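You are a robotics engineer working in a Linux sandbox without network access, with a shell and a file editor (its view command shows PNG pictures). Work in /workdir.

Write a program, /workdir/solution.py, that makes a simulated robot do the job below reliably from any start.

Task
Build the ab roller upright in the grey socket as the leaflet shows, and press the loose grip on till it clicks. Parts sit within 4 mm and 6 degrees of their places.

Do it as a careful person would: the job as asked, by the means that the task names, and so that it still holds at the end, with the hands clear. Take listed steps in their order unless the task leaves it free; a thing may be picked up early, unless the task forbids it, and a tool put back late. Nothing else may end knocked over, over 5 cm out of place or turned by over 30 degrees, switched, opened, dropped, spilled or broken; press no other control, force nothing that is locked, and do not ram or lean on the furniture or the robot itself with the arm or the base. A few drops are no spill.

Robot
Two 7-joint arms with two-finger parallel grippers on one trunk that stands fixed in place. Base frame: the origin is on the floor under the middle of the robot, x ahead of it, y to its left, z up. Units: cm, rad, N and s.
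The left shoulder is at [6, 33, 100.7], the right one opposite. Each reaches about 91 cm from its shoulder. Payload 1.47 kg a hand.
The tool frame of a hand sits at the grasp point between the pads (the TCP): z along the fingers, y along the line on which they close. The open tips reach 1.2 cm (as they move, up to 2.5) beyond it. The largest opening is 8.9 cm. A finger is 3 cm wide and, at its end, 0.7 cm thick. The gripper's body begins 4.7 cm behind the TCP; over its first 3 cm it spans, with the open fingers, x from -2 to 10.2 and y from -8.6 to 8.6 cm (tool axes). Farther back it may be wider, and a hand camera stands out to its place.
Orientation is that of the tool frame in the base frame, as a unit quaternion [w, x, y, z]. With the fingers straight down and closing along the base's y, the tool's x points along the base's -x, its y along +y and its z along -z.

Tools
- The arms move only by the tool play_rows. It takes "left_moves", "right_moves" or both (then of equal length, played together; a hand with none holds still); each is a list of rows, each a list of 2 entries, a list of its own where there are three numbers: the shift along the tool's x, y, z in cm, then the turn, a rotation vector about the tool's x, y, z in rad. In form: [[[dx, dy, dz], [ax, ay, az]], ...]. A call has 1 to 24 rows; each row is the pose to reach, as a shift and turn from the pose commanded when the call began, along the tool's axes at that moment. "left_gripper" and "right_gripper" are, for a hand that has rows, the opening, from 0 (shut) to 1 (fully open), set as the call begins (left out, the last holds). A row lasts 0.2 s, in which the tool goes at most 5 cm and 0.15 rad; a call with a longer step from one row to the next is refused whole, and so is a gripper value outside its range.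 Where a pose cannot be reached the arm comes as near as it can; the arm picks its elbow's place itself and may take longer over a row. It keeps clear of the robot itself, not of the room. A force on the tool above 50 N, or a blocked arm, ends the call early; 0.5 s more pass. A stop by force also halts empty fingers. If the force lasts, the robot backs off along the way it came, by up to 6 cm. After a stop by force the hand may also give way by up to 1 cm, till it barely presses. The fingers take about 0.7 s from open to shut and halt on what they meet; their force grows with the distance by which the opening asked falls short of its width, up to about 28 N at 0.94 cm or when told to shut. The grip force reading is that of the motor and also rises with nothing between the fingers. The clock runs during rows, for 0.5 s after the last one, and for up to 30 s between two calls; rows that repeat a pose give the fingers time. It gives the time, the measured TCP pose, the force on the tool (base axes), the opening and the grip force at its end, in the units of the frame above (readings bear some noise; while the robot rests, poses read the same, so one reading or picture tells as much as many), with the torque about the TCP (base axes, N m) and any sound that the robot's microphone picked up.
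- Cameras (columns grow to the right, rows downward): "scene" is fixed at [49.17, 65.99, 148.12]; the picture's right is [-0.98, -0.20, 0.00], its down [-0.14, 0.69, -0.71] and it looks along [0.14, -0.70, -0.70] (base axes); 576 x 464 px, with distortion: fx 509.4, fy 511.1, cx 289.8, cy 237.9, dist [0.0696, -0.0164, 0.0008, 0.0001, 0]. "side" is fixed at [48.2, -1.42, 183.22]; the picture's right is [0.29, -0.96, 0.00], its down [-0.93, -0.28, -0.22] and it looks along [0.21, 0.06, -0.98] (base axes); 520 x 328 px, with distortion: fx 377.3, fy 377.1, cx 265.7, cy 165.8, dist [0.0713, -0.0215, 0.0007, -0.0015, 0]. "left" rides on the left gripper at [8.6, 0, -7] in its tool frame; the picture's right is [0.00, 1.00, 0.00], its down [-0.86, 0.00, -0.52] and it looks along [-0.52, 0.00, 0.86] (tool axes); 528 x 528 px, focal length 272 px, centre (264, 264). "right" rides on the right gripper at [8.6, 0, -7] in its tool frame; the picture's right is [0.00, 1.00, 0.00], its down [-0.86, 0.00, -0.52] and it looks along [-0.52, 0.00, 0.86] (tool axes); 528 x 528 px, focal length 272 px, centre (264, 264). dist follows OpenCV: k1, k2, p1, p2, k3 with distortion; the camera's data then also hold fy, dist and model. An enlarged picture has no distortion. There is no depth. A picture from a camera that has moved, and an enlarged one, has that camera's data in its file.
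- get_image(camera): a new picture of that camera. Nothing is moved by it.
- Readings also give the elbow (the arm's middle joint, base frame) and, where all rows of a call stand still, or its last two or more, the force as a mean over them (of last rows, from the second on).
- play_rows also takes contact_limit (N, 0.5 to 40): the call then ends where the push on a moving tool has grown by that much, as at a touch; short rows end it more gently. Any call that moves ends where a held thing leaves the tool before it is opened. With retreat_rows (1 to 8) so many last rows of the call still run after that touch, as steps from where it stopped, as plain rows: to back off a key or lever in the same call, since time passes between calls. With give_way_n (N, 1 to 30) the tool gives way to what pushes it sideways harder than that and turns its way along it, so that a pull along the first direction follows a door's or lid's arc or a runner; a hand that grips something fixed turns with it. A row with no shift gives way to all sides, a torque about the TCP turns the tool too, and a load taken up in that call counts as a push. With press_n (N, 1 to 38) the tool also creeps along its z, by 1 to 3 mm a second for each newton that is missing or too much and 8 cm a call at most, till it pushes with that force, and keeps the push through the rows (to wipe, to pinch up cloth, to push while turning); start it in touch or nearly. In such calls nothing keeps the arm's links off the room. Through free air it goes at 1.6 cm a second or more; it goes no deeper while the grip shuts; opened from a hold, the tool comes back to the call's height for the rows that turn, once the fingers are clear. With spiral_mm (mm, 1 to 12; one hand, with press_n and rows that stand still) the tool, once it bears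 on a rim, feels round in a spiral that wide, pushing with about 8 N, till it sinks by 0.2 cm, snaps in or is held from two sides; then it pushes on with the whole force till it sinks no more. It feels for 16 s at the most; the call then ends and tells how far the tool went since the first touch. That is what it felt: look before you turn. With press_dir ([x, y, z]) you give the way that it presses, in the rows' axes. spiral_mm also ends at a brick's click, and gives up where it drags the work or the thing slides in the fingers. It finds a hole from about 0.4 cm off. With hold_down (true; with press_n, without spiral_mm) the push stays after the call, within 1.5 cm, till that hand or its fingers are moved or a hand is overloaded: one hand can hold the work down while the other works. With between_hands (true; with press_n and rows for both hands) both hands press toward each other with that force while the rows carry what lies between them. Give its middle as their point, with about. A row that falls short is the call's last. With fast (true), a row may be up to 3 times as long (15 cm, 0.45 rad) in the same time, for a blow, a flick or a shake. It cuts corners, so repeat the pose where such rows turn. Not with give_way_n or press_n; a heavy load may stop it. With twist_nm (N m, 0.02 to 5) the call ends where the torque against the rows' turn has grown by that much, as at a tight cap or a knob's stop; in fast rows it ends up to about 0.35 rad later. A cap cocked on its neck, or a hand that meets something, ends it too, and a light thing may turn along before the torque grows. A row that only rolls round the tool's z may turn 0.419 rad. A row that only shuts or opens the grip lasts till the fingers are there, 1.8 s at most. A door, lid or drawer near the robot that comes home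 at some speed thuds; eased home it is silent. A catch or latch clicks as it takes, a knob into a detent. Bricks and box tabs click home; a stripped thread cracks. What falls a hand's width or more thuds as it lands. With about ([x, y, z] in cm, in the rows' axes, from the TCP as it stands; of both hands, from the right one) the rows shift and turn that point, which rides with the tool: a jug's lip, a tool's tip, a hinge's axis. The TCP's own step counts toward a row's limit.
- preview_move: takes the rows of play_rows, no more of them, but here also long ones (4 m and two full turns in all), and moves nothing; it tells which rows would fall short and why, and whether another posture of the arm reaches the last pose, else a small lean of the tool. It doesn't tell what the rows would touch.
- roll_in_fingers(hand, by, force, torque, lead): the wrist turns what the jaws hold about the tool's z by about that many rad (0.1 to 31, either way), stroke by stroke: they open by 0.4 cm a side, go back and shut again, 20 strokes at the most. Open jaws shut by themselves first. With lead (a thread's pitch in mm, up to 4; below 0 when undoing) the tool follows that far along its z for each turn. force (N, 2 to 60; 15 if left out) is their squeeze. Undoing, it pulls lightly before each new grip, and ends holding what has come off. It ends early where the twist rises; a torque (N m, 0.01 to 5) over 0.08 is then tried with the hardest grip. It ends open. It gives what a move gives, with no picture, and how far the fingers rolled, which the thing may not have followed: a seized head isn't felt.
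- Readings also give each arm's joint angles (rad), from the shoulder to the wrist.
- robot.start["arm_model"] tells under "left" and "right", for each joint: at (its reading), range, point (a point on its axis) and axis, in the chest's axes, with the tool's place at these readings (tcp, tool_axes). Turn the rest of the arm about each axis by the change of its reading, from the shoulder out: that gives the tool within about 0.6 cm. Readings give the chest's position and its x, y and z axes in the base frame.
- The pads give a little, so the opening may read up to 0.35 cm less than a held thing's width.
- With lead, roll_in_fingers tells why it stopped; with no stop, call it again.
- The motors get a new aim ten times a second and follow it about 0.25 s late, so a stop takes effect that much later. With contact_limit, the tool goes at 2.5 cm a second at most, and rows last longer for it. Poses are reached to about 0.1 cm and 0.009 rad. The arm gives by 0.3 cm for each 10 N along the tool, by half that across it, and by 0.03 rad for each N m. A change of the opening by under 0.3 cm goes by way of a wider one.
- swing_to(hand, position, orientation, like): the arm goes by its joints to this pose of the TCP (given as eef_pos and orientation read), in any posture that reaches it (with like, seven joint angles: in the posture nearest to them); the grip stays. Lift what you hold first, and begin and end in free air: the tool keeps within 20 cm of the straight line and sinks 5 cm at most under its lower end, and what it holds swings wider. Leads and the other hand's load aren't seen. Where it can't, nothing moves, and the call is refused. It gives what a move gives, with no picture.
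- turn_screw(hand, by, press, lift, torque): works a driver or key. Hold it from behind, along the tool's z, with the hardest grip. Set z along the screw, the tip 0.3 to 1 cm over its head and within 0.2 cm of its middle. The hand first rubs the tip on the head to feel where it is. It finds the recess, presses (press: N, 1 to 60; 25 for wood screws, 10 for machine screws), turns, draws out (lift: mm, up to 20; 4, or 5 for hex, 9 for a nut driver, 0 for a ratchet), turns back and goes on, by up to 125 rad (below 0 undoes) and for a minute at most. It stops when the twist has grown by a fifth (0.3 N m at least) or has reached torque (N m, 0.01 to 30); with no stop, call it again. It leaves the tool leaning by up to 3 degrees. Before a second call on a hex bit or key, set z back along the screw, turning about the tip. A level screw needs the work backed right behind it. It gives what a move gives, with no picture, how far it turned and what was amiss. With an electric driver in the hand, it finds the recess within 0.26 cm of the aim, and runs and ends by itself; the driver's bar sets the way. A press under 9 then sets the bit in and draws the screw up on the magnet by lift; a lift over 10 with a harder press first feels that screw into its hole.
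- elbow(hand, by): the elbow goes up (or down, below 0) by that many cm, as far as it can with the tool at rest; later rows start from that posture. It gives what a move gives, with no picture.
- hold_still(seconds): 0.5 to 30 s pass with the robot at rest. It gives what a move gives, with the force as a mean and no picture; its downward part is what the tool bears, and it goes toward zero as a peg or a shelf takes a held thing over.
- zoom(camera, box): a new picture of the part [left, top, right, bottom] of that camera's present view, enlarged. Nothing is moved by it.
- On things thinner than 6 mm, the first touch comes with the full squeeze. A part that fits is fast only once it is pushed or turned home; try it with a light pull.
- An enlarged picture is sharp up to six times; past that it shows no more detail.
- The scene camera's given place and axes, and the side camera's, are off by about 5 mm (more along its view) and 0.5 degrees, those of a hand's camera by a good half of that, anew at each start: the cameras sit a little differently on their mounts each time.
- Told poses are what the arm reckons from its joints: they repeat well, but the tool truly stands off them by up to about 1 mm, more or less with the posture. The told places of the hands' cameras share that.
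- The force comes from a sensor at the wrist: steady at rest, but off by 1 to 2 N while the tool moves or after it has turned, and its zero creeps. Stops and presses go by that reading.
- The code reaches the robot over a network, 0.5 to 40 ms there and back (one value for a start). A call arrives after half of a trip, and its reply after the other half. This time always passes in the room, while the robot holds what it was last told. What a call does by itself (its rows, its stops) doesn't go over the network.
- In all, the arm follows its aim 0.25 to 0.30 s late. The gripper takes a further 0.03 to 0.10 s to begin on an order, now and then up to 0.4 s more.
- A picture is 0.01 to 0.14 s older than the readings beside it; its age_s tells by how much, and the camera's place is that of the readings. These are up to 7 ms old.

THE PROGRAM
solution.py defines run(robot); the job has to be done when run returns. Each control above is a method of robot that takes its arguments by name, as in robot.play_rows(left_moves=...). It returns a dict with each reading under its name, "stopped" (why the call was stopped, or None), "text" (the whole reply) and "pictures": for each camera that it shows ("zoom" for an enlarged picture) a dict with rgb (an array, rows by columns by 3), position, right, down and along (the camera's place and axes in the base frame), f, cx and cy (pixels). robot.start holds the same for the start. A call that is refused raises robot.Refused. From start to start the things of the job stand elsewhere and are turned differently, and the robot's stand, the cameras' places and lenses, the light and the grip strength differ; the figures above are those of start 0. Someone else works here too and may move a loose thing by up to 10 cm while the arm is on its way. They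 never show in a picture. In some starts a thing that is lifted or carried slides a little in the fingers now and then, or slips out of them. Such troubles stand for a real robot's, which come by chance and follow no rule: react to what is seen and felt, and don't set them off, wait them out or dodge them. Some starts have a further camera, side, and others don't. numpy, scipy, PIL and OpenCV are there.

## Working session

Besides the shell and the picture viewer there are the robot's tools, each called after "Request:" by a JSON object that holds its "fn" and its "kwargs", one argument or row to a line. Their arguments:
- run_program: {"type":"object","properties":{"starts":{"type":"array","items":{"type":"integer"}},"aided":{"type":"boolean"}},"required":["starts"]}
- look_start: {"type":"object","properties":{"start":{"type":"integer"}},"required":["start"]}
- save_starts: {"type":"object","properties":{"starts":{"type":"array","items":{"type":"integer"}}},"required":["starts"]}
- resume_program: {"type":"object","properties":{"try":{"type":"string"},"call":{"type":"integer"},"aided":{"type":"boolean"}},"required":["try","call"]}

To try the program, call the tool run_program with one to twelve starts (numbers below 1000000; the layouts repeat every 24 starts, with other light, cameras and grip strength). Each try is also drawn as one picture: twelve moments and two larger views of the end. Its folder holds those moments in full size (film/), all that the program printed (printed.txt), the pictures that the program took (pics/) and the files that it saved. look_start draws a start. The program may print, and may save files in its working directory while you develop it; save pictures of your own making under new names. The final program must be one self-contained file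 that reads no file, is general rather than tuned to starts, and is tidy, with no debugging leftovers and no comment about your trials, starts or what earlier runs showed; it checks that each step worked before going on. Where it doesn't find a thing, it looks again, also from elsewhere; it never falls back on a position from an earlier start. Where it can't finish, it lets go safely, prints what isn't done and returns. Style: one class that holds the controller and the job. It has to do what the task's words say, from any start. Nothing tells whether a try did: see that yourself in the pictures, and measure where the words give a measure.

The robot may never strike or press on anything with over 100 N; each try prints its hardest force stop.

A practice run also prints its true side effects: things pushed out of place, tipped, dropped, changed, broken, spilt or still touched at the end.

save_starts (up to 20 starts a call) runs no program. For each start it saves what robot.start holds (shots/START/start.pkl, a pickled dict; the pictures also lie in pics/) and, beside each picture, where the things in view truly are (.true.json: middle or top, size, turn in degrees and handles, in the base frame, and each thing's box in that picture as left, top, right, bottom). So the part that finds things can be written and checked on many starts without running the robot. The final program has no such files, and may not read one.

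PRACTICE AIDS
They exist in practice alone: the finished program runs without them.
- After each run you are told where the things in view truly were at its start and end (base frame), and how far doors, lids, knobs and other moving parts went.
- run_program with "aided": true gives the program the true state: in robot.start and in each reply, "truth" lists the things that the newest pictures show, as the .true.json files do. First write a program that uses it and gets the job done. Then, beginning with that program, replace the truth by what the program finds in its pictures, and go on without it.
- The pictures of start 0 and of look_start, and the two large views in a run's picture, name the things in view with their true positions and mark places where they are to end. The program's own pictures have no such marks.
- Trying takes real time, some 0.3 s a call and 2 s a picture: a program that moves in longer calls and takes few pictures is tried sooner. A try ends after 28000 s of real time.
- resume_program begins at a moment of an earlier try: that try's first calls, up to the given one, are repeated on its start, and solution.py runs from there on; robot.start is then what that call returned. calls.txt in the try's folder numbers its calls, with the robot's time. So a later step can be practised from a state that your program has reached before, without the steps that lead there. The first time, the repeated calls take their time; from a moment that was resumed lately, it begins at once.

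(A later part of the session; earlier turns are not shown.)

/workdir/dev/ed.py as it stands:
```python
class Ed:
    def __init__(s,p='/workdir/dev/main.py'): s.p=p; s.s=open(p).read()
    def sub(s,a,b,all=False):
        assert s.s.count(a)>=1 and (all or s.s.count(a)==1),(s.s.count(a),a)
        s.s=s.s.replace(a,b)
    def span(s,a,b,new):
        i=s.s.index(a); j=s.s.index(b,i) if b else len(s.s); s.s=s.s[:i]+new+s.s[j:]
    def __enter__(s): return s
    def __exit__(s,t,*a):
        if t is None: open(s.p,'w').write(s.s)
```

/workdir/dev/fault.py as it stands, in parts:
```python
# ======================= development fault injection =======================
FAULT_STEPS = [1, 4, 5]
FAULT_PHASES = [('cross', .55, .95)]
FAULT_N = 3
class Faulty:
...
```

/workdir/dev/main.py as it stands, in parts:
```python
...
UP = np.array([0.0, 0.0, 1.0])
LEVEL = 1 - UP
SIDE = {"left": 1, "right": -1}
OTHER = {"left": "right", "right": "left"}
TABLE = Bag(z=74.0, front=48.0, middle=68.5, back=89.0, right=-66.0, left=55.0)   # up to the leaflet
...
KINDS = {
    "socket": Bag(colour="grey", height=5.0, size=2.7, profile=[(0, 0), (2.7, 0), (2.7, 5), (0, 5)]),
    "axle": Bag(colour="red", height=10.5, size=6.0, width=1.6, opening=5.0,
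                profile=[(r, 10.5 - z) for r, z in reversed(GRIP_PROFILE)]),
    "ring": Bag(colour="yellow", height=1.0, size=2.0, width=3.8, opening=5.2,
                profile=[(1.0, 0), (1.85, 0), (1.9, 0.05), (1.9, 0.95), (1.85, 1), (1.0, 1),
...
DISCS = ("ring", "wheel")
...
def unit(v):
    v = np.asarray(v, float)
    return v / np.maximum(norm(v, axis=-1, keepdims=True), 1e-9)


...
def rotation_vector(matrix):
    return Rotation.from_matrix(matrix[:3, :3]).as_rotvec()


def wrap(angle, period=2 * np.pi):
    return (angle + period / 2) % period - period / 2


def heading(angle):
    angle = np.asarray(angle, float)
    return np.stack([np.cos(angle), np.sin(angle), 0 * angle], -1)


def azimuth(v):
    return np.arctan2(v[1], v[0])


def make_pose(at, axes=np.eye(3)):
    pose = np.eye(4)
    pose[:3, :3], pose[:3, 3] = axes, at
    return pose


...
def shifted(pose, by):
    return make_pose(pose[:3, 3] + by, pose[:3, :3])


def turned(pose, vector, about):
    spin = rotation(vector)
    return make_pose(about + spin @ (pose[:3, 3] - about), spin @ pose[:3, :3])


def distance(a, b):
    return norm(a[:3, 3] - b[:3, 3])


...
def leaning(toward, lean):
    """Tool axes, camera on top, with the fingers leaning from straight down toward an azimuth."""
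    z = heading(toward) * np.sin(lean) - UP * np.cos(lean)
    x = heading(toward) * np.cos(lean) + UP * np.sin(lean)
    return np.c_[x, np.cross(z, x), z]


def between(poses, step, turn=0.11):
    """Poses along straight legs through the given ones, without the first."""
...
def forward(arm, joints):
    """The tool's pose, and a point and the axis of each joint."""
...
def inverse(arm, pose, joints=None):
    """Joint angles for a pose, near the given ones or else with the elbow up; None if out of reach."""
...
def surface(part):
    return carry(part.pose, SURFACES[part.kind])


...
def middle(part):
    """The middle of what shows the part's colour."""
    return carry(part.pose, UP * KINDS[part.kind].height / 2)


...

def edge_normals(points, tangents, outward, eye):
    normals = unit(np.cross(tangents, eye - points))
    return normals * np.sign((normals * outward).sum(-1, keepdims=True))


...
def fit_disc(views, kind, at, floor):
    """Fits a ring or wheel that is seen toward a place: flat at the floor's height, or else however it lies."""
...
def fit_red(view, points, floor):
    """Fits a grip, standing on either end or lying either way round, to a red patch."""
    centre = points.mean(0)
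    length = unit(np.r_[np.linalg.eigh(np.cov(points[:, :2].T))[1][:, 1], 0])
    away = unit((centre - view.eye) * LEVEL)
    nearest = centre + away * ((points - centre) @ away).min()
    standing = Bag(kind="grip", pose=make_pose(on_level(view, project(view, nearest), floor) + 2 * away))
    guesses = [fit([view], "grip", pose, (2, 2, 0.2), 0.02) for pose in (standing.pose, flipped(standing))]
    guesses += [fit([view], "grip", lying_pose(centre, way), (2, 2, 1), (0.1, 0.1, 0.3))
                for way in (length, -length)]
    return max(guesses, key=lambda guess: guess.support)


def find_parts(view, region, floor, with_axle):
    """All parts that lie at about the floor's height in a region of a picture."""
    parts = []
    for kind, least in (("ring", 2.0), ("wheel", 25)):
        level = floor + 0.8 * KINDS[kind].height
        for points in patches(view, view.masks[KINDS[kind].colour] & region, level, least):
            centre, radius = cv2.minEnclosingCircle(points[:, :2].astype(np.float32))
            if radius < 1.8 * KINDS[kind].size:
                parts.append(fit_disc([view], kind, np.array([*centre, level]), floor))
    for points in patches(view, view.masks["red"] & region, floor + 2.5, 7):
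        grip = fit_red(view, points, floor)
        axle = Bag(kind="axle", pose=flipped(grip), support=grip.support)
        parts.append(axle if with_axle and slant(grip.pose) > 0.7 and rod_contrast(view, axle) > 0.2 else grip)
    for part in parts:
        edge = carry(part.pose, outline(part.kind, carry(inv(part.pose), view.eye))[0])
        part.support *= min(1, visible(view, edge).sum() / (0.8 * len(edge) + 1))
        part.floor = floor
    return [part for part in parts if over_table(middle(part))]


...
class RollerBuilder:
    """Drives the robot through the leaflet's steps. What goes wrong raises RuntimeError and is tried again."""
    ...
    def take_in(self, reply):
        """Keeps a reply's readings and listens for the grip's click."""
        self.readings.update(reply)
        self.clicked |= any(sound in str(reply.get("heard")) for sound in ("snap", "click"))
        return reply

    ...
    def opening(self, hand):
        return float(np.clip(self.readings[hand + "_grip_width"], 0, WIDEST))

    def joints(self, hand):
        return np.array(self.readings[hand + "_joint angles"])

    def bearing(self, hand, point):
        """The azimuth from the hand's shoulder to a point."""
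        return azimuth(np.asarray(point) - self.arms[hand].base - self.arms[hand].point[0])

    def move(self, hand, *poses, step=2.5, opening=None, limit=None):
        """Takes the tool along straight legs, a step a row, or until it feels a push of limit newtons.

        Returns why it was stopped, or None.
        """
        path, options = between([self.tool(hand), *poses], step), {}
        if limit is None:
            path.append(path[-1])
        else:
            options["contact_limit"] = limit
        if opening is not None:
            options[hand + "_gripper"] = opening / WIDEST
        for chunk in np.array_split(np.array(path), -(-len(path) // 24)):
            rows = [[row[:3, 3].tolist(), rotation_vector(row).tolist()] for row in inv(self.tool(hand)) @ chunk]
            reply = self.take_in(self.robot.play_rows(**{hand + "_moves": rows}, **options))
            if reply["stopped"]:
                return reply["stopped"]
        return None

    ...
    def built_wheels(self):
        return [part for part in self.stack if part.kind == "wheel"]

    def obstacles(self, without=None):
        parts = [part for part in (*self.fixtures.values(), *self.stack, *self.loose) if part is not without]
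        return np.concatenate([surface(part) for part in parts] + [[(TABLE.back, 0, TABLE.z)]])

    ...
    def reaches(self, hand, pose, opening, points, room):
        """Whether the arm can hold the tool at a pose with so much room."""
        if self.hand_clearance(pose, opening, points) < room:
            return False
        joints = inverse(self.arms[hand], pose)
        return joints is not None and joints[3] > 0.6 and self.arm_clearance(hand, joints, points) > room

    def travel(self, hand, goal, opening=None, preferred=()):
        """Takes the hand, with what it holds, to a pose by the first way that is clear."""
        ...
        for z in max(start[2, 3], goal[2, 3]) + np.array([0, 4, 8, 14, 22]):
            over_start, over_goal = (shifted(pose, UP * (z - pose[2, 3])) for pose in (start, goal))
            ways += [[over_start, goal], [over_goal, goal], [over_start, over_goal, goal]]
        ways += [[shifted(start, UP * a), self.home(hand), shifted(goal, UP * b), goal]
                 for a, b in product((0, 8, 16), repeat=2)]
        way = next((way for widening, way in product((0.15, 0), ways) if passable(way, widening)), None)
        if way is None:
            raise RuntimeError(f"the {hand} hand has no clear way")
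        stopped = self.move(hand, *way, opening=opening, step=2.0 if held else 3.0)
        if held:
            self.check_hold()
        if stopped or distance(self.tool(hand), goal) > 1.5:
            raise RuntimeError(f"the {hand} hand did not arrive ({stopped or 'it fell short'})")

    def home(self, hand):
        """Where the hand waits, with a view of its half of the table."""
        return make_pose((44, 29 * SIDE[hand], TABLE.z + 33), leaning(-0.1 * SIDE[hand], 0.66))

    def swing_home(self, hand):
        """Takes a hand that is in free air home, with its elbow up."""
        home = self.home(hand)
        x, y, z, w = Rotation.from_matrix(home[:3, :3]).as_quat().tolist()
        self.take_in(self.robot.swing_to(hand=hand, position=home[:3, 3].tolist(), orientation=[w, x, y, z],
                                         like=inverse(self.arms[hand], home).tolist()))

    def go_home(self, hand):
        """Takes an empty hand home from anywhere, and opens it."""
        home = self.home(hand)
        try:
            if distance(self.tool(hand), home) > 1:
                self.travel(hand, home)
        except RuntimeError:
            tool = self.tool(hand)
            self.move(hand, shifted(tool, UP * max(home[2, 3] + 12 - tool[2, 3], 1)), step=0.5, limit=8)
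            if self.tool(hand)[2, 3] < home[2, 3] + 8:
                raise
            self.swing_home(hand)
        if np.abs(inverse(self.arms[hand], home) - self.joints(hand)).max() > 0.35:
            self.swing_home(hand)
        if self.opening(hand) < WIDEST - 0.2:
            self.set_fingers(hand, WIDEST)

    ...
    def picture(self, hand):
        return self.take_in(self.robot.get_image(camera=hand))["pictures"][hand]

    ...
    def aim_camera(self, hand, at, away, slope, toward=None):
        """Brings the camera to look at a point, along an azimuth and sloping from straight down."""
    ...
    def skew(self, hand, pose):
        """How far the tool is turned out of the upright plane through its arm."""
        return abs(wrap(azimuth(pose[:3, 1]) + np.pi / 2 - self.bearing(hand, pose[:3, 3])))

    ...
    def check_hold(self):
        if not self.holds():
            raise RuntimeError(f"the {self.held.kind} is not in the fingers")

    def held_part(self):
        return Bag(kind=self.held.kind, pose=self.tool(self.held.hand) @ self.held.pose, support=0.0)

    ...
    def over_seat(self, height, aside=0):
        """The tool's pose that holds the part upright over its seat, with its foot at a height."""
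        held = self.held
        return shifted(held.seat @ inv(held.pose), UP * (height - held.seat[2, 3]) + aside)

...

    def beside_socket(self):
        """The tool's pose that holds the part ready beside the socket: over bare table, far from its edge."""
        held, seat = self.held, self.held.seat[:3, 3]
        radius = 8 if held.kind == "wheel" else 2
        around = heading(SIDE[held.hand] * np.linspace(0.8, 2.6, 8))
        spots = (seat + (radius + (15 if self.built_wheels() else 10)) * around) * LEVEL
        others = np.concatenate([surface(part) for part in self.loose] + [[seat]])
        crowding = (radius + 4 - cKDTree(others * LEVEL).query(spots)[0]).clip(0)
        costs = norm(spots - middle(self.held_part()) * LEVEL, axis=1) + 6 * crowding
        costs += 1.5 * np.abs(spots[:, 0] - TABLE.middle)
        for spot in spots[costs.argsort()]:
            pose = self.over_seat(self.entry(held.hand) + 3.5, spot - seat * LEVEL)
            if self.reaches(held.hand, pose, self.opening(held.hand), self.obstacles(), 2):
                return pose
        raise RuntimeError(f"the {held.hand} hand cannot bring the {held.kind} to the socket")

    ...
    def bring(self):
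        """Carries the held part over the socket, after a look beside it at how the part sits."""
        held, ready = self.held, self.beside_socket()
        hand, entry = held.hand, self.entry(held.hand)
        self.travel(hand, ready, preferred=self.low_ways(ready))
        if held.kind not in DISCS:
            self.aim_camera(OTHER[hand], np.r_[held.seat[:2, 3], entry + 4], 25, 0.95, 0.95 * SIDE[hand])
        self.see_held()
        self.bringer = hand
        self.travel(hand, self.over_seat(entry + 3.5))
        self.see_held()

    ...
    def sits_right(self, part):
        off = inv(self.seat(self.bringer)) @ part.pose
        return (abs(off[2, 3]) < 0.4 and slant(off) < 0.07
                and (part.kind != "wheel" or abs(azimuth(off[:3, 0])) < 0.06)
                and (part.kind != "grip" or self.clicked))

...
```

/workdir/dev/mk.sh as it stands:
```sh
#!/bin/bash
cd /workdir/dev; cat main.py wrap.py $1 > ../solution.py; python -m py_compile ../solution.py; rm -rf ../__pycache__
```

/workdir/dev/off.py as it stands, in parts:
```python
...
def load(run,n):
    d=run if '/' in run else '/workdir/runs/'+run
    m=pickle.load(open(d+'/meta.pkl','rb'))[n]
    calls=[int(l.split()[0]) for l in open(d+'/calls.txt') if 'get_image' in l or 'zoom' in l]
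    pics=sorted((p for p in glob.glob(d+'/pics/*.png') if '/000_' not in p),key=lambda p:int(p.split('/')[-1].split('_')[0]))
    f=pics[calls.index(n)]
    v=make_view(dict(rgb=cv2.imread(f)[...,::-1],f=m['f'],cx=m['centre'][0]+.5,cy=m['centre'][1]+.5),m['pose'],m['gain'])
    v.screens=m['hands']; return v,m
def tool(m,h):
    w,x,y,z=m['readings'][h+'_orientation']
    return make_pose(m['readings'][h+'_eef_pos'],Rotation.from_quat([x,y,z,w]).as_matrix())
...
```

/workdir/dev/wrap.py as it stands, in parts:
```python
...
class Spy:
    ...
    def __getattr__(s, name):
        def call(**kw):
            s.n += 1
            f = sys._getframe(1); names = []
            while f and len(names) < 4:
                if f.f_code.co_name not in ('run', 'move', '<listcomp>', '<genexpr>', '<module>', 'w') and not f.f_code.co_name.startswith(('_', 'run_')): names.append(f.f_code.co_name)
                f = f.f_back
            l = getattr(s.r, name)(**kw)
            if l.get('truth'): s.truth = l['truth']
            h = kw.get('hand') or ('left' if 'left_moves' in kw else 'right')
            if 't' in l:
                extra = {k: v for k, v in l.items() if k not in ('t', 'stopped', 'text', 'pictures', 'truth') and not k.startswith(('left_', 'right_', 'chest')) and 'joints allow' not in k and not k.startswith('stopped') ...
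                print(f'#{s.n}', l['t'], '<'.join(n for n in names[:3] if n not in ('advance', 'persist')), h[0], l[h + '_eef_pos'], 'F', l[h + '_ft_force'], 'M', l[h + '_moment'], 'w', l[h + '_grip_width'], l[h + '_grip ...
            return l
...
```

```bash
cd /workdir && python -B - <<'EOF'
import sys; sys.path.insert(0,'dev')
from off import *
M=pickle.load(open('runs/016_start37/meta.pkl','rb'))
for n,m in M.items():
    if 44<n<100: print(n, np.array(m['readings']['right_joint angles']), np.array(m['readings']['right_eef_pos']), np.array(m['readings']['right_elbow']), tool(m,'right')[:3,2])
st=pickle.load(open('shots/0/start.pkl','rb'))
a=st['arm_model']['right']
for k in a: print(k, np.array(a[k]))
EOF
grep -h "out of reach" runs/01[2356]*/printed.txt | wc -l; grep -l "out of reach" runs/0*/printed.txt; grep "^#92 " runs/016_start37/printed.txt
```

```text
47 [ 0.04 -0.82  0.06  2.69  0.07  0.62 -0.04] [ 44.01 -28.99 107.05] [-11.9  -33.51 124.4 ] [ 0.61  0.06 -0.79]
50 [ 0.04 -0.82  0.06  2.69  0.07  0.62 -0.04] [ 44.01 -28.99 107.05] [-11.9  -33.51 124.4 ] [ 0.61  0.06 -0.79]
51 [ 0.04 -0.82  0.06  2.69  0.07  0.62 -0.04] [ 44.01 -28.99 107.05] [-11.9  -33.51 124.4 ] [ 0.61  0.06 -0.79]
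53 [ 0.12 -0.12  0.15  2.65  0.06  0.27 -0.04] [ 47.58 -21.86  85.93] [  7.62 -32.   130.42] [ 0.32  0.09 -0.94]
55 [ 0.57  0.2  -0.33  2.98 -0.08 -0.78  0.09] [ 44.47 -22.7   81.08] [ 15.91 -28.72 128.4 ] [ 0.66  0.17 -0.73]
57 [ 0.51  0.69 -0.25  2.68 -0.04 -1.24  0.18] [ 52.12 -20.63  78.92] [ 26.41 -23.1  120.  ] [ 0.83  0.22 -0.52]
62 [ 0.38  0.02 -0.31  2.04 -1.82 -0.29  1.67] [ 61.89 -14.92 107.55] [ 11.79 -32.4  129.9 ] [ 0.79  0.33 -0.51]
69 [ 1.4   1.01 -1.25  2.46 -0.33 -1.15  1.04] [ 58.78 -11.24  90.39] [ 15.29  -8.5  114.81] [ 0.86  0.36 -0.37]
71 [ 1.07  0.99 -1.3   2.32 -0.65 -1.33  1.04] [ 61.7  -19.24  92.25] [ 22.5  -13.21 115.49] [ 0.81  0.42 -0.41]
73 [ 1.93  0.92 -1.49  2.56 -0.36 -0.74  1.18] [52.65 -2.91 94.17] [  2.5   -9.13 118.1 ] [ 0.86  0.29 -0.42]
76 [ 0.09 -0.82  0.01  2.69  0.01  0.61  0.  ] [ 43.98 -29.03 106.97] [-11.89 -34.6  124.4 ] [ 0.61  0.06 -0.79]
77 [ 0.09 -0.82  0.01  2.69  0.01  0.61  0.  ] [ 43.98 -29.03 106.97] [-11.89 -34.6  124.4 ] [ 0.61  0.06 -0.79]
79 [ 0.04 -0.01 -0.03  2.54  0.    0.27 -0.01] [ 52.61 -32.81  86.04] [ 10.9  -32.99 130.11] [ 0.34  0.   -0.94]
81 [ 0.02  0.23 -0.01  2.86  0.01 -0.7   0.  ] [ 49.54 -32.85  81.08] [ 17.91 -32.8  128.01] [ 0.68 -0.   -0.74]
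83 [ 0.05  0.69 -0.04  2.57 -0.01 -1.14  0.03] [ 57.4  -32.65  78.84] [ 28.59 -32.1  120.  ] [ 0.86  0.   -0.52]
89 [ 1.13 -0.13 -0.88  2.36 -0.39 -0.16  0.23] [ 61.72 -15.05 107.67] [  9.4  -35.31 130.19] [ 0.8   0.32 -0.51]
99 [ 2.58 -0.27 -2.19  2.33 -3.04  0.55  2.84] [ 58.7  -11.13  90.43] [ 17.3  -35.09 128.08] [ 0.86  0.36 -0.37]
at [ 0.94 -0.17 -0.43  2.07 -0.07  1.23 -2.6 ]
range [[-3.05  3.05]
 [-2.02  2.06]
 [-3.05  3.05]
 [-0.05  3.16]
 [-3.05  3.05]
 [-1.66  3.11]
 [-3.05  3.05]]
point [[  6.   -33.     0.  ]
 [  6.   -33.     0.  ]
 [  3.12 -36.93  28.89]
 [  7.67 -34.43  29.69]
 [ 37.9  -17.08  25.39]
 [ 37.9  -17.08  25.39]
 [ 44.42 -13.19  15.69]]
axis [[ 0.    0.    1.  ]
 [-0.81  0.59  0.  ]
 [-0.1  -0.13  0.99]
 [-0.49  0.87  0.07]
 [ 0.81  0.48 -0.34]
 [-0.51  0.86  0.  ]
 [-0.    0.   -1.  ]]
slides [False False False False False False False]
tcp [ 44.41 -13.18   0.71]
tool_axes [[-1.  0.  0.]
 [ 0.  1.  0.]
 [-0.  0. -1.]]
6
runs/015_start31/printed.txt
runs/015_start33/printed.txt
runs/016_start37/printed.txt
#92 159.1 travel<put_down<free_hand r [57.02, -32.18, 102.42] F [-0.1, -0.1, 0.1] M [0.01, 0.02, 0.03] w 3.67 28.4 IN [-0.8  0.   1.9] tilt 83  EXTRA {'right hand out of reach, approached as far as the arm can': 'row 1 (row 1: joint 1, 3, 5, 7 at its end (1 is at the shoulder); short by 1.0 cm and 0.052 rad)', 'stops so far': '1, the hardest at 50 N'}
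```

```bash
cd /workdir && grep -h "out of reach" runs/015*/printed.txt | cut -c1-330; cat dev/main.py > solution.py; cat >> solution.py <<'EOF'
np.set_printoptions(precision=2, suppress=True, linewidth=220)
def run(robot):
    B = RollerBuilder.__new__(RollerBuilder); B.robot = robot; B.readings = dict(robot.start); B.clicked = False
    T = B.tool('right'); G = make_pose((70.1, -6.4, 107.7), T[:3, :3])
    path = np.array(between([T, G], 2.0))
    rows = [[row[:3, 3].tolist(), rotation_vector(row).tolist()] for row in inv(T) @ path]
    r = robot.preview_move(right_moves=rows); print({k: v for k, v in r.items() if k != 'pictures'})
    for p in between([T, G], 1.0)[:9]:
        B.move('right', p)
        print(B.readings['t'], B.joints('right'), (B.tool('right') - p)[:3, 3], B.readings['right_elbow'], round(B.skew('right', p), 2))
EOF
```

```text
#188 345.8 travel<go_home<survey r [58.67, -10.86, 97.48] F [-0.5, 0.1, 0.2] M [-0.02, 0.0, -0.03] w 8.88 0.0   EXTRA {'right hand out of reach, approached as far as the arm can': 'row 1 (row 1: joint 5, 7 at its end (1 is at the shoulder); short by 2.9 cm and 0.052 rad)'}
#186 314.5 travel<go_home<survey r [58.75, -10.77, 97.6] F [0.3, -0.5, -0.5] M [0.05, -0.04, 0.07] w 8.89 0.1   EXTRA {'right hand out of reach, approached as far as the arm can': 'row 1 (row 1: joint 5, 7 at its end (1 is at the shoulder); short by 2.9 cm and 0.052 rad)'}
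```

Request:
{"fn": "resume_program", "kwargs": {
  "try": "016_start37",
  "call": 89,
  "aided": true
}}

```text
start 37: the program crashed; ended at 152 s after 2 calls; force stops 0; side effects: roller ring on the floor; roller ring is still touched; picture: runs/017_start37/film.png
truly, at the start (base frame, cm): roller axle middle [57.0, 9.7, 77.5], turned -14.0 degrees; spacer ring middle [53.2, -20.4, 74.5], turned -69.0 degrees; roller wheel middle [76.2, 22.8, 75.5], turned -165.0 degrees; roller wheel middle [75.6, -24.2, 75.5], turned -47.0 degrees; spacer ring middle [58.5, -32.8, 74.5], turned -39.0 degrees; roller grip middle [70.4, -46.1, 79.2], turned -87.0 degrees; axle rest middle [57.6, 11.7, 75.7], turned -104.0 degrees
truly, at the end (base frame, cm): roller axle middle [71.0, -6.0, 88.5], turned -22.0 degrees; spacer ring middle [97.6, 83.8, 1.9], turned -74.0 degrees; roller wheel middle [76.2, 22.8, 75.5], turned -165.0 degrees; roller wheel middle [75.6, -24.2, 75.5], turned -47.0 degrees; spacer ring middle [63.3, -14.0, 105.5], turned -18.0 degrees; roller grip middle [70.4, -46.1, 79.2], turned -87.0 degrees; axle rest middle [57.6, 11.7, 75.7], turned -104.0 degrees
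{'stopped': None, 'text': 'every row is in reach', 'every row is in reach': '', 'truth': [{'name': 'roller axle', 'centre': [71.0, -6.0, 88.5], 'size': [4.2, 4.2, 26.1], 'yaw': -22.0, 'tilt': 0, 'foot_top_z': [75.5, 101.6]}, {'name': 'spacer ring', 'centre': [97.6, 83.8, 1.9], 'size': [3.8, 3.8, 1.0], 'yaw': -74.0, 'tilt': 90, 'foot_top_z': [-0.3, 4.2]}, {'name': 'roller wheel', 'centre': [76.2, 22.8, 75.5], 'size': [16.0, 16.0, 3.0], 'yaw': -165.0, 'tilt': 0, 'foot_top_z': [74.0, 77.0]}, {'name': 'roller wheel', 'centre': [75.6, -24.2, 75.5], 'size': [16.0, 16.0, 3.0], 'yaw': -47.0, 'tilt': 0, 'foot_top_z': [74.0, 77.0]}, {'name': 'spacer ring', 'centre': [62.7, -14.7, 105.6], 'size': [3.8, 3.8, 1.0], 'yaw': -18.0, 'tilt': 0, 'foot_top_z': [105.0, 106.1]}, {'name': 'roller grip', 'centre': [70.4, -46.1, 79.2], 'size': [4.2, 4.2, 10.5], 'yaw': -87.0, 'tilt': 0, 'foot_top_z': [74.0, 84.5]}, {'name': 'axle rest', 'centre': [57.6, 11.7, 75.7], 'size': [20.0, 6.0, 3.5], 'yaw': -104.0, 'tilt': 0, 'foot_top_z': [74.0, 77.5]}]}
Traceback (most recent call last):
  File "solution.py", line 1291, in run
    print(B.readings['t'], B.joints('right'), (B.tool('right') - p)[:3, 3], B.readings['right_elbow'], round(B.skew('right', p), 2))
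                                                                                                             ~~~~~~^^^^^^^^^^^^
  File "solution.py", line 920, in skew
    return abs(wrap(azimuth(pose[:3, 1]) + np.pi / 2 - self.bearing(hand, pose[:3, 3])))
                                                       ~~~~~~~~~~~~^^^^^^^^^^^^^^^^^^^
  File "solution.py", line 612, in bearing
    return azimuth(np.asarray(point) - self.arms[hand].base - self.arms[hand].point[0])
                                       ^^^^^^^^^
AttributeError: 'RollerBuilder' object has no attribute 'arms'
```

```bash
cd /workdir && sed -i "s/, round(B.skew('right', p), 2))/)/; /preview_move/d" solution.py
```

```text
(no output)
```

Request:
{"fn": "resume_program", "kwargs": {
  "try": "016_start37",
  "call": 89,
  "aided": true
}}

```text
start 37: the program ran to its end; ended at 160 s after 9 calls; force stops 0; side effects: roller ring on the floor; roller ring is still touched; picture: runs/018_start37/film.png
truly, at the start (base frame, cm): roller axle middle [57.0, 9.7, 77.5], turned -14.0 degrees; spacer ring middle [53.2, -20.4, 74.5], turned -69.0 degrees; roller wheel middle [76.2, 22.8, 75.5], turned -165.0 degrees; roller wheel middle [75.6, -24.2, 75.5], turned -47.0 degrees; spacer ring middle [58.5, -32.8, 74.5], turned -39.0 degrees; roller grip middle [70.4, -46.1, 79.2], turned -87.0 degrees; axle rest middle [57.6, 11.7, 75.7], turned -104.0 degrees
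truly, at the end (base frame, cm): roller axle middle [71.0, -6.0, 88.5], turned -22.0 degrees; roller wheel middle [76.2, 22.8, 75.5], turned -165.0 degrees; roller wheel middle [75.6, -24.2, 75.5], turned -47.0 degrees; spacer ring middle [68.5, -8.7, 105.6], turned -18.0 degrees; roller grip middle [70.4, -46.1, 79.2], turned -87.0 degrees; axle rest middle [57.6, 11.7, 75.7], turned -104.0 degrees; leaflet middle [100.0, 1.3, 87.3], turned -90.0 degrees
152.1 [ 1.25 -0.11 -0.99  2.33 -0.35 -0.16  0.21] [ 0.03  0.05 -0.06] [10.1, -34.61, 130.11]
153.1 [ 1.4  -0.09 -1.13  2.31 -0.3  -0.16  0.18] [-0.01 -0.03  0.03] [10.6, -34.1, 130.09]
154.1 [ 1.67 -0.07 -1.37  2.29 -0.22 -0.16  0.12] [-0.04 -0.02 -0.04] [11.19, -33.51, 130.0]
155.0 [ 2.1  -0.07 -1.77  2.26 -0.11 -0.16  0.03] [0.09 0.01 0.01] [12.01, -33.09, 129.92]
156.0 [ 2.43 -0.07 -2.09  2.23 -0.07 -0.14 -0.  ] [-0.11 -0.01  0.01] [12.4, -32.49, 129.82]
157.0 [ 2.99 -0.07 -2.65  2.2  -0.11 -0.14  0.05] [-0.02 -0.    0.  ] [12.88, -31.59, 129.61]
158.0 [ 3.08 -0.1  -2.74  2.16 -0.13 -0.13  0.08] [ 0.03 -0.04 -0.06] [13.7, -31.41, 129.41]
158.9 [ 3.07 -0.14 -2.79  2.08 -0.68 -0.12  0.57] [0.03 0.05 0.02] [15.02, -31.89, 129.09]
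160.0 [ 3.09 -0.17 -2.81  2.03 -0.8  -0.1   0.69] [ 0.03 -0.01  0.03] [15.78, -31.9, 128.8]
```

```bash
cd /workdir; python -B - <<'EOF'
import sys; sys.path.insert(0,'dev')
from off import *
st=pickle.load(open('shots/0/start.pkl','rb'))
B=RollerBuilder(Bag(start=st,Refused=KeyError))
arm=B.arms['right']
def sv(j):
    tool,points,axes=forward(arm,j)
    return np.linalg.svd(np.r_[np.cross(axes,tool[:3,3]-points).T/30,axes.T])[1][-1]
for lean in (0.34,0.52,0.74,1.03,1.15):
    print('lean',lean,'r',list(range(38,80,4)))
    for z in (112,107,100,93,86,79):
        row=[]
        for r in range(38,80,4):
            j=inverse(arm,make_pose((6+r,-33,z),leaning(0,lean)))
            row.append('  - ' if j is None else f'{sv(j):.2f}')
        print(z,' '.join(row))
EOF
```

```text
lean 0.34 r [38, 42, 46, 50, 54, 58, 62, 66, 70, 74, 78]
112 0.46 0.44 0.42 0.40 0.37 0.34 0.30 0.24 0.14   -    - 
107 0.47 0.46 0.44 0.42 0.39 0.37 0.33 0.28 0.22 0.07   - 
100 0.49 0.46 0.42 0.40 0.40 0.39 0.36 0.33 0.27 0.19   - 
93 0.40 0.35 0.32 0.31 0.32 0.34 0.38 0.36 0.31 0.24 0.12
86 0.24 0.20 0.19 0.21 0.24 0.29 0.34 0.37 0.33 0.27 0.17
79 0.03 0.07 0.12 0.17 0.22 0.27 0.32 0.37 0.35 0.28 0.18
lean 0.52 r [38, 42, 46, 50, 54, 58, 62, 66, 70, 74, 78]
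112 0.47 0.46 0.44 0.42 0.40 0.38 0.35 0.32 0.26 0.18   - 
107 0.48 0.47 0.42 0.39 0.36 0.36 0.37 0.35 0.30 0.24 0.12
100 0.44 0.38 0.33 0.29 0.27 0.28 0.30 0.34 0.34 0.29 0.21
93 0.32 0.25 0.20 0.17 0.18 0.20 0.24 0.29 0.34 0.33 0.26
86 0.15 0.08 0.05 0.07 0.11 0.16 0.21 0.26 0.32 0.35 0.28
79 0.13 0.12 0.12 0.14 0.16 0.19 0.23 0.27 0.31 0.36 0.29
lean 0.74 r [38, 42, 46, 50, 54, 58, 62, 66, 70, 74, 78]
112 0.48 0.44 0.39 0.34 0.29 0.27 0.27 0.28 0.32 0.30 0.23
107 0.45 0.39 0.33 0.27 0.23 0.21 0.21 0.23 0.27 0.33 0.28
100 0.35 0.29 0.22 0.16 0.12 0.11 0.13 0.17 0.22 0.28 0.32
93 0.22 0.16 0.10 0.04 0.01 0.06 0.11 0.16 0.20 0.25 0.31
86 0.14 0.14 0.13 0.13 0.13 0.15 0.16 0.19 0.22 0.26 0.30
79 0.26 0.26 0.26 0.25 0.24 0.24 0.24 0.24 0.25 0.27 0.30
lean 1.03 r [38, 42, 46, 50, 54, 58, 62, 66, 70, 74, 78]
112 0.39 0.33 0.27 0.20 0.14 0.09 0.06 0.07 0.12 0.17 0.22
107 0.33 0.27 0.21 0.15 0.09 0.04 0.01 0.06 0.11 0.15 0.20
100   -  0.18 0.15 0.13 0.11 0.11 0.11 0.13 0.15 0.17 0.20
93   -  0.19 0.21 0.21 0.21 0.21 0.21 0.21 0.21 0.22 0.23
86 0.23 0.28 0.30 0.31 0.31 0.30 0.29 0.28 0.27 0.26 0.26
79 0.30 0.33 0.36 0.37 0.37 0.36 0.35 0.34 0.32 0.30 0.28
lean 1.15 r [38, 42, 46, 50, 54, 58, 62, 66, 70, 74, 78]
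112 0.34 0.28 0.22 0.17 0.11 0.07 0.03 0.05 0.08 0.13 0.17
107 0.27 0.22 0.18 0.14 0.12 0.10 0.10 0.10 0.12 0.15 0.18
100   -  0.18 0.18 0.19 0.19 0.19 0.19 0.19 0.20 0.20 0.21
93   -  0.24 0.27 0.28 0.28 0.28 0.28 0.27 0.26 0.26 0.25
86 0.25 0.29 0.33 0.35 0.36 0.36 0.35 0.34 0.32 0.30 0.28
79   -    -  0.39 0.40 0.41 0.41 0.40 0.38 0.36 0.34 0.30
```

```bash
cd /workdir && PYTHONPATH=dev python -B - <<'EOF'
from ed import Ed
with Ed() as e:
    e.span('''        stopped = self.move(hand, *way, opening=opening, step=2.0 if held else 3.0)''','    def home(self, hand):','''        for pose in way:
            if pose is goal or distance(self.tool(hand), pose) > 0.5:
                self.unwind(hand)
                stopped = self.move(hand, pose, opening=opening, step=2.0 if held else 3.0)
                if held:
                    self.check_hold()
                if stopped or distance(self.tool(hand), pose) > 1.5:
                    raise RuntimeError(f"the {hand} hand did not arrive ({stopped or 'it fell short'})")
        self.unwind(hand)

    def swing(self, hand, pose, joints):
        x, y, z, w = Rotation.from_matrix(pose[:3, :3]).as_quat().tolist()
        self.take_in(self.robot.swing_to(hand=hand, position=pose[:3, 3].tolist(), orientation=[w, x, y, z],
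                                         like=joints.tolist()))

    def unwind(self, hand):
        """Undoes the joints' drift toward their ends, in swings that leave the tool where it is."""
        arm, pose = self.arms[hand], self.tool(hand)
        tidy = inverse(arm, pose)
        for _ in range(0 if tidy is None else 8):
            joints = self.joints(hand)
            drift = np.abs(tidy - joints).max()
            nearer = inverse(arm, pose, joints + (tidy - joints) * 0.45 / max(drift, 0.45))
            if drift < 0.15 or nearer is None or np.abs(tidy - nearer).max() > drift - 0.1:
                return
            if distance(forward(arm, (joints + nearer) / 2)[0], forward(arm, joints)[0]) > 0.8:
                return
            self.swing(hand, pose, nearer)

''')
    e.span('''        home = self.home(hand)
        x, y, z, w = Rotation''','    def go_home','''        self.swing(hand, self.home(hand), inverse(self.arms[hand], self.home(hand)))

''')
    e.sub('''    def move(self, hand, *poses, step''','''    def swivelled(self, hand, pose, by):
        """A pose of the tool, shifted and turned along with the arm."""
        goal = shifted(pose, by)
        return turned(goal, UP * (self.bearing(hand, goal[:3, 3]) - self.bearing(hand, pose[:3, 3])), goal[:3, 3])

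    def move(self, hand, *poses, step''')
    e.span('    def beside_socket(self):','''        if held.kind not in DISCS:
            self.aim_camera(OTHER''','''    def spots_by_socket(self):
        """Places beside the socket to raise the held part at; near, bare and far from the table's edge first."""
        held, seat = self.held, self.held.seat[:3, 3]
        radius = 8 if held.kind == "wheel" else 2
        around = heading(SIDE[held.hand] * np.linspace(0.8, 2.6, 13))
        spots = (seat + (radius + (15 if self.built_wheels() else 10)) * around) * LEVEL
        others = np.concatenate([surface(part) for part in self.loose] + [[seat]])
        crowding = (radius + 4 - cKDTree(others * LEVEL).query(spots)[0]).clip(0)
        costs = norm(spots - middle(self.held_part()) * LEVEL, axis=1) + 6 * crowding
        return spots[np.argsort(costs + 1.5 * np.abs(spots[:, 0] - TABLE.middle))]

    def raise_by_socket(self):
        """Carries the held part low and away from the table's edge, and raises it beside the socket.

        It ends with the upper arm leaning forward: with that upright, the arm cannot move well sideways.
        """
        held, spots = self.held, self.spots_by_socket()
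        hand, start, centre = held.hand, self.tool(held.hand), surface(self.held_part()).mean(0) * LEVEL
        above = self.over_seat(self.entry(hand) + 3.5)
        for spot in sorted(spots, key=lambda spot: norm(spot - spots[0])):
            goal = self.swivelled(hand, above, spot - held.seat[:3, 3] * LEVEL)
            if (self.reaches(hand, goal, self.opening(hand), self.obstacles(), 2)
                    and inverse(self.arms[hand], goal)[1] > 0.2):
                break
        else:
            raise RuntimeError(f"the {hand} hand cannot bring the {held.kind} to the socket")
        inward = np.array([max(TABLE.middle - centre[0], 0), 0, 0])
        ways = [[self.swivelled(hand, start, by + rise * UP) for by in (share * inward, spot - centre)] + [goal]
                for rise, spot, share in product((0, 3, 8), spots[:3], (0.7, 0))]
        self.travel(hand, goal, preferred=ways)

    def bring(self):
        """Carries the held part over the socket, after a look beside it at how the part sits."""
        held = self.held
        hand, entry = held.hand, self.entry(held.hand)
        self.raise_by_socket()
''')
    # touching discs
    e.sub('''            centre, radius = cv2.minEnclosingCircle(points[:, :2].astype(np.float32))
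            if radius < 1.8 * KINDS[kind].size:
                parts.append(fit_disc([view], kind, np.array([*centre, level]), floor))
''','''            centre, radius = cv2.minEnclosingCircle(points[:, :2].astype(np.float32))
            spare = radius / KINDS[kind].size - 1
            ends = (0,) if spare < 0.25 else (0, -spare, spare) if spare < 1.4 else ()
            parts += [fit_disc([view], kind, (*centre, level) + end * KINDS[kind].size * lengthwise(points), floor)
                      for end in ends]
''')
    e.sub('''    centre = points.mean(0)
    length = unit(np.r_[np.linalg.eigh(np.cov(points[:, :2].T))[1][:, 1], 0])
''','''    centre, length = points.mean(0), lengthwise(points)
''')
    e.sub('''def edge_normals(''','''def lengthwise(patch):
    return np.r_[np.linalg.eigh(np.cov(patch[:, :2].T))[1][:, 1], 0]


def edge_normals(''')
    e.sub('"""All parts that lie at about the floor\'s height in a region of a picture."""','"""All parts that lie at about the floor\'s height in a region of a picture; two discs may touch."""')
    e.sub("abs(azimuth(off[:3, 0])) < 0.06","abs(azimuth(off[:3, 0])) < 0.048")
with Ed('dev/wrap.py') as e:
    e.sub("'M', l[h + '_moment'],","'J', np.round(l[h + '_joint angles'], 1).tolist(),")
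with Ed('dev/fault.py') as e:
    e.sub("[('cross', .55, .95)]","[('cross', 0, .7)]")
    e.sub("FAULT_STEPS = [1, 4, 5]","FAULT_STEPS = [0, 1, 2, 3]")
    e.sub("FAULT_N = 3","FAULT_N = 2")
EOF
dev/mk.sh fault.py; grep -n -A50 "FAULT grip" runs/016_start42/printed.txt | cut -c1-200 | sed 's/ F \[.*\] w / w /' | grep -v "go_home" | tail -n 28
```

```text
331-   fit take grip pic 250 [67.41 -5.59 94.08] z [-14.34  55.35   3.79] yaw 104 sup 0.95 err [ 0.01  0.01 -0.02] tilt 87 yaw -162.0
332-#251 439.1 take l [66.46, -1.95, 95.71] w 5.97 0.0   
333-#252 440.9 set_fingers<take l [66.46, -1.94, 95.71] w 2.96 24.6   
334-#253 442.7 take l [66.42, -1.91, 100.63] w 2.96 24.7 IN [-3.   0.   2.8] tilt 87  
335-#254 446.2 travel<bring l [65.89, 5.12, 107.96] w 2.96 25.0 IN [-3.  -0.   2.9] tilt 47  
336-#255 449.3 travel<bring l [65.41, 11.08, 114.23] w 2.96 25.1 IN [-3.   0.   2.8] tilt 1  
337-#256 451.5 travel<aim_camera<bring r [62.53, -20.74, 109.74] w 8.87 0.0 IN [-3.1  0.   2.8] tilt 1  
338-   fit see_held grip pic 257 [ 66.76  10.3  110.52] z [ 2.06 -1.1  57.25] yaw -30 sup 0.00 err [ 0.16 -0.1   0.22] tilt 1 yaw 105.0
339-   fit see_held grip pic 257 [ 66.63  10.38 108.86] z [-0.13  0.16 57.3 ] yaw -30 sup 0.00 err [ 0.03 -0.02 -1.44] tilt 1 yaw 105.0
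340-   fit see_held grip pic 257 [ 66.63  10.38 107.36] z [-0.13  0.16 57.3 ] yaw -30 sup 0.00 err [ 0.03 -0.02 -2.94] tilt 1 yaw 105.0
341-   fit see_held grip pic 257 [ 66.63  10.38 105.86] z [-0.13  0.16 57.3 ] yaw -30 sup 0.00 err [ 0.03 -0.02 -4.44] tilt 1 yaw 105.0
342-   fit see_held grip pic 257 [ 66.63  10.38 104.36] z [-0.13  0.16 57.3 ] yaw -30 sup 0.00 err [ 0.03 -0.02 -5.94] tilt 1 yaw 105.0
343-   fit see_held grip pic 257 [ 66.63  10.38 102.86] z [-0.13  0.16 57.3 ] yaw -30 sup 0.00 err [ 0.03 -0.02 -7.44] tilt 1 yaw 105.0
344-   fit see_held grip pic 257 [ 66.63  10.38 101.36] z [-0.13  0.16 57.3 ] yaw -30 sup 0.00 err [ 0.03 -0.02 -8.94] tilt 1 yaw 105.0
345-   fit see_held grip pic 257 [ 66.04  10.71 110.37] z [ 9.75 -5.49 56.2 ] yaw -30 sup 0.00 err [-0.56  0.31  0.07] tilt 1 yaw 105.0
346-   fit see_held grip pic 257 [ 66.04  10.71 108.87] z [ 9.75 -5.49 56.2 ] yaw -30 sup 0.00 err [-0.56  0.31 -1.43] tilt 1 yaw 105.0
347-   fit see_held grip pic 257 [ 66.04  10.71 107.37] z [ 9.75 -5.49 56.2 ] yaw -30 sup 0.00 err [-0.56  0.31 -2.93] tilt 1 yaw 105.0
348-   fit see_held grip pic 257 [ 66.04  10.71 105.87] z [ 9.75 -5.49 56.2 ] yaw -30 sup 0.00 err [-0.56  0.31 -4.43] tilt 1 yaw 105.0
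349-   fit see_held grip pic 257 [ 66.04  10.71 104.37] z [ 9.75 -5.49 56.2 ] yaw -30 sup 0.00 err [-0.56  0.31 -5.93] tilt 1 yaw 105.0
350-   fit see_held grip pic 257 [ 66.04  10.71 102.87] z [ 9.75 -5.49 56.2 ] yaw -30 sup 0.00 err [-0.56  0.31 -7.43] tilt 1 yaw 105.0
351-   fit see_held grip pic 257 [ 66.04  10.71 101.37] z [ 9.75 -5.49 56.2 ] yaw -30 sup 0.00 err [-0.56  0.31 -8.93] tilt 1 yaw 105.0
352-   fit see_held grip pic 257 [ 67.21  10.04 110.49] z [-10.01   5.81  56.12] yaw -30 sup 0.00 err [ 0.61 -0.36  0.19] tilt 1 yaw 105.0
353-   fit see_held grip pic 257 [ 67.21  10.04 108.99] z [-10.01   5.81  56.12] yaw -30 sup 0.00 err [ 0.61 -0.36 -1.31] tilt 1 yaw 105.0
354-   fit see_held grip pic 257 [ 67.21  10.04 107.49] z [-10.01   5.81  56.12] yaw -30 sup 0.00 err [ 0.61 -0.36 -2.81] tilt 1 yaw 105.0
355-   fit see_held grip pic 257 [ 67.21  10.04 105.99] z [-10.01   5.81  56.12] yaw -30 sup 0.00 err [ 0.61 -0.36 -4.31] tilt 1 yaw 105.0
356-   fit see_held grip pic 257 [ 67.21  10.04 104.49] z [-10.01   5.81  56.12] yaw -30 sup 0.00 err [ 0.61 -0.36 -5.81] tilt 1 yaw 105.0
357-   fit see_held grip pic 257 [ 67.21  10.04 102.99] z [-10.01   5.81  56.12] yaw -30 sup 0.00 err [ 0.61 -0.36 -7.31] tilt 1 yaw 105.0
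358-   fit see_held grip pic 257 [ 67.21  10.04 101.49] z [-10.01   5.81  56.12] yaw -30 sup 0.00 err [ 0.61 -0.36 -8.81] tilt 1 yaw 105.0
```

Request:
{"fn": "run_program", "kwargs": {
  "starts": [43,44,45,46,47,48],
  "aided": true
}}

```text
start 43: the program ran to its end; ended at 513 s after 336 calls; force stops 0; side effects: none; picture: runs/019_start43/film.png
truly, at the start (base frame, cm): roller axle middle [55.5, 22.7, 77.5], turned -3.0 degrees; spacer ring middle [59.3, -20.3, 74.5], turned -25.0 degrees; roller wheel middle [71.2, 16.1, 75.5], turned -171.0 degrees; roller wheel middle [76.0, -22.0, 75.5], turned -29.0 degrees; spacer ring middle [59.7, -28.4, 74.5], turned -67.0 degrees; roller grip middle [57.9, -38.8, 79.2], turned -55.0 degrees; axle rest middle [55.7, 24.8, 75.7], turned -93.0 degrees
truly, at the end (base frame, cm): roller axle middle [71.0, -6.0, 88.5], turned -26.0 degrees; spacer ring middle [71.1, -5.9, 86.5], turned -35.0 degrees; roller wheel middle [71.0, -5.9, 91.5], turned -163.0 degrees; roller wheel middle [71.0, -5.9, 88.5], turned -9.0 degrees; spacer ring middle [71.0, -6.0, 93.5], turned -48.0 degrees; roller grip middle [71.0, -6.0, 99.3], turned -25.0 degrees; axle rest middle [55.6, 24.8, 75.7], turned -93.0 degrees
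                                                                                                                                                                                                                                                                                                                                                                                                                                                                                                                                                                                                                                                                                                                                                                                                                                                                                                                                                                                                                                                                                                                                                                                                                                                                                                                                                                                                                                                                                                                                                                                                                                                                                                                                                                                                                                                                                                                                                                                                                                                                                                                                                                                                                                                                                                                                                                                                                                                                                                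                                                                                                end

start 44: the program ran to its end; ended at 380 s after 231 calls; force stops 0; side effects: none; picture: runs/019_start44/film.png
truly, at the start (base frame, cm): roller axle middle [55.7, 16.4, 77.5], turned 13.0 degrees; spacer ring middle [52.9, -9.8, 74.5], turned -65.0 degrees; roller wheel middle [73.5, 10.1, 75.5], turned -174.0 degrees; roller wheel middle [71.7, -23.4, 75.5], turned -12.0 degrees; spacer ring middle [54.2, -25.5, 74.5], turned -59.0 degrees; roller grip middle [74.3, -40.4, 79.2], turned -85.0 degrees; axle rest middle [55.3, 18.4, 75.7], turned -77.0 degrees
truly, at the end (base frame, cm): roller axle middle [71.0, -6.0, 88.5], turned 27.0 degrees; spacer ring middle [75.5, -14.5, 75.4], turned 39.0 degrees; roller wheel middle [73.5, 10.1, 75.5], turned -174.0 degrees; roller wheel middle [71.7, -23.4, 75.5], turned -12.0 degrees; spacer ring middle [54.2, -25.5, 74.5], turned -59.0 degrees; roller grip middle [74.3, -40.4, 79.2], turned -85.0 degrees; axle rest middle [54.5, 21.0, 75.7], turned -74.0 degrees
                                                                                                                                                                                                                                                                                                                                                                                                                                                                                                                                                                                                                                                                                                                                                                                                                                                                                                                                                                                                                                                                                                                                                                                                                                                                           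                                                                                                                                                                                                                                                                                                                                                                                                                                                                                                                                                                                                                                                                                                                                                                                                                                                                                                                                                                                                                                                                                                                                                                                                                                                                                                                     end

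start 45: the program ran to its end; ended at 459 s after 292 calls; force stops 0; side effects: none; picture: runs/019_start45/film.png
truly, at the start (base frame, cm): roller axle middle [55.2, 12.8, 77.5], turned 9.0 degrees; spacer ring middle [59.6, -18.3, 74.5], turned -46.0 degrees; roller wheel middle [75.5, 24.1, 75.5], turned -119.0 degrees; roller wheel middle [75.7, -23.3, 75.5], turned -27.0 degrees; spacer ring middle [60.0, -28.9, 74.5], turned -7.0 degrees; roller grip middle [58.2, -42.1, 79.2], turned -117.0 degrees; axle rest middle [54.9, 14.8, 75.7], turned -81.0 degrees
truly, at the end (base frame, cm): roller axle middle [71.0, -6.0, 88.5], turned -28.0 degrees; spacer ring middle [71.0, -6.0, 86.5], turned -42.0 degrees; roller wheel middle [71.0, -6.1, 91.5], turned -162.0 degrees; roller wheel middle [71.0, -6.0, 88.5], turned -18.0 degrees; spacer ring middle [71.0, -6.0, 93.5], turned 4.0 degrees; roller grip middle [71.0, -6.0, 99.3], turned -84.0 degrees; axle rest middle [54.9, 14.8, 75.7], turned -81.0 degrees
                                                                                                                                                                                                                                                                                                                                                                                                                                                                                                                                                                                                                                                                                                                                                                                                                                                                                                                                                                                                                                                                                                                                                                                                                                                                                                                                                                                    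                                                                                                                                                                                                                                                                                                                                                                                                                                                                                                                                                                                                                                                                                                                                                                                                                                                                                                                                                                                                                                                                                                                                                                                                            end

start 46: the program ran to its end; ended at 437 s after 285 calls; force stops 0; side effects: none; picture: runs/019_start46/film.png
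truly, at the start (base frame, cm): roller axle middle [53.1, 13.7, 77.5], turned 2.0 degrees; spacer ring middle [52.6, -13.5, 74.5], turned -52.0 degrees; roller wheel middle [69.8, 11.4, 75.5], turned 178.0 degrees; roller wheel middle [74.1, -21.9, 75.5], turned -50.0 degrees; spacer ring middle [55.8, -21.3, 74.5], turned -25.0 degrees; roller grip middle [70.0, -38.1, 79.2], turned -109.0 degrees; axle rest middle [53.0, 15.7, 75.7], turned -88.0 degrees
truly, at the end (base frame, cm): roller axle middle [71.0, -6.0, 88.5], turned -26.0 degrees; spacer ring middle [71.0, -6.0, 86.5], turned -54.0 degrees; roller wheel middle [71.1, -6.0, 91.5], turned -161.0 degrees; roller wheel middle [71.0, -6.0, 88.5], turned -18.0 degrees; spacer ring middle [71.0, -6.0, 93.5], turned -14.0 degrees; roller grip middle [71.0, -6.0, 99.3], turned -81.0 degrees; axle rest middle [53.1, 15.7, 75.7], turned -87.0 degrees
                                                                                                                                                                                                                                                                                                                                                                                                                                                                                                                                                                                                                                                                                                                                                                                                                                                                                                                                                                                                                                                                                                                                                                                                                                                                                                                                                                                                                                                                                                                              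                                                                                                                                                                                                                                                                                                                                                                                                                                                                                                                                                                                                                                                                                                                                                                                                                                                                                                                                                                                                                                                                  end

start 47: the program ran to its end; ended at 447 s after 276 calls; force stops 0; side effects: none; picture: runs/019_start47/film.png
truly, at the start (base frame, cm): roller axle middle [59.1, 13.5, 77.5], turned 9.0 degrees; spacer ring middle [57.0, -19.7, 74.5], turned -30.0 degrees; roller wheel middle [76.9, 25.4, 75.5], turned -143.0 degrees; roller wheel middle [77.9, -31.9, 75.5], turned -66.0 degrees; spacer ring middle [61.9, -29.7, 74.5], turned -43.0 degrees; roller grip middle [54.5, -37.5, 79.2], turned -93.0 degrees; axle rest middle [58.8, 15.6, 75.7], turned -81.0 degrees
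truly, at the end (base frame, cm): roller axle middle [71.0, -6.0, 88.5], turned -155.0 degrees; spacer ring middle [71.1, -6.0, 86.5], turned -22.0 degrees; roller wheel middle [71.0, -6.0, 88.5], turned -163.0 degrees; roller wheel middle [71.0, -6.0, 91.5], turned -17.0 degrees; spacer ring middle [71.0, -6.0, 93.5], turned -1.0 degrees; roller grip middle [71.0, -6.0, 99.3], turned -65.0 degrees; axle rest middle [58.9, 15.6, 75.7], turned -81.0 degrees
                                                                                                                                                                                                                                                                                                                                                                                                                                                                                                                                                                                                                                                                                                                                                                                                                                                                                                                                                                                                                                                                                                                                                                                                                                                                                                                                                                                                                                                                                                                                                                                                                                                                                                                                                                                                                                                                                                                                                                                                                 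                                                                                                                                                                                                                                                                                                                                                                                                                                                                                                                                                                               end

start 48: the program ran to its end; ended at 575 s after 366 calls; force stops 0; side effects: none; picture: runs/019_start48/film.png
truly, at the start (base frame, cm): roller axle middle [55.4, 19.6, 77.5], turned 2.0 degrees; spacer ring middle [56.7, -18.0, 74.5], turned -51.0 degrees; roller wheel middle [73.7, 14.3, 75.5], turned -157.0 degrees; roller wheel middle [75.7, -24.6, 75.5], turned -41.0 degrees; spacer ring middle [54.3, -25.4, 74.5], turned -73.0 degrees; roller grip middle [54.2, -41.6, 79.2], turned -93.0 degrees; axle rest middle [55.4, 21.6, 75.7], turned -88.0 degrees
truly, at the end (base frame, cm): roller axle middle [71.0, -6.1, 88.5], turned -131.0 degrees; spacer ring middle [71.0, -6.1, 86.5], turned -44.0 degrees; roller wheel middle [71.0, -6.0, 91.5], turned 127.0 degrees; roller wheel middle [71.0, -6.1, 88.5], turned -18.0 degrees; spacer ring middle [71.0, -6.1, 93.5], turned -59.0 degrees; roller grip middle [71.0, -6.1, 99.3], turned -143.0 degrees; axle rest middle [55.4, 21.7, 75.7], turned -88.0 degrees
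                                                                                                                                                                                                                                                                                                                                                                                                                                                                                                                                                                                                                                                                                                                                                                                                                                                                                                                                                                                                                                                                                                                                                                                                                                                                                                                                                                                                                                                                                                                                                                                                                                                                                                                                                                                                                                                                                                                                                                                                                                                                                                                                                                                                                                                                                                                                                                                                                                                                                                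                                                                                                end
```

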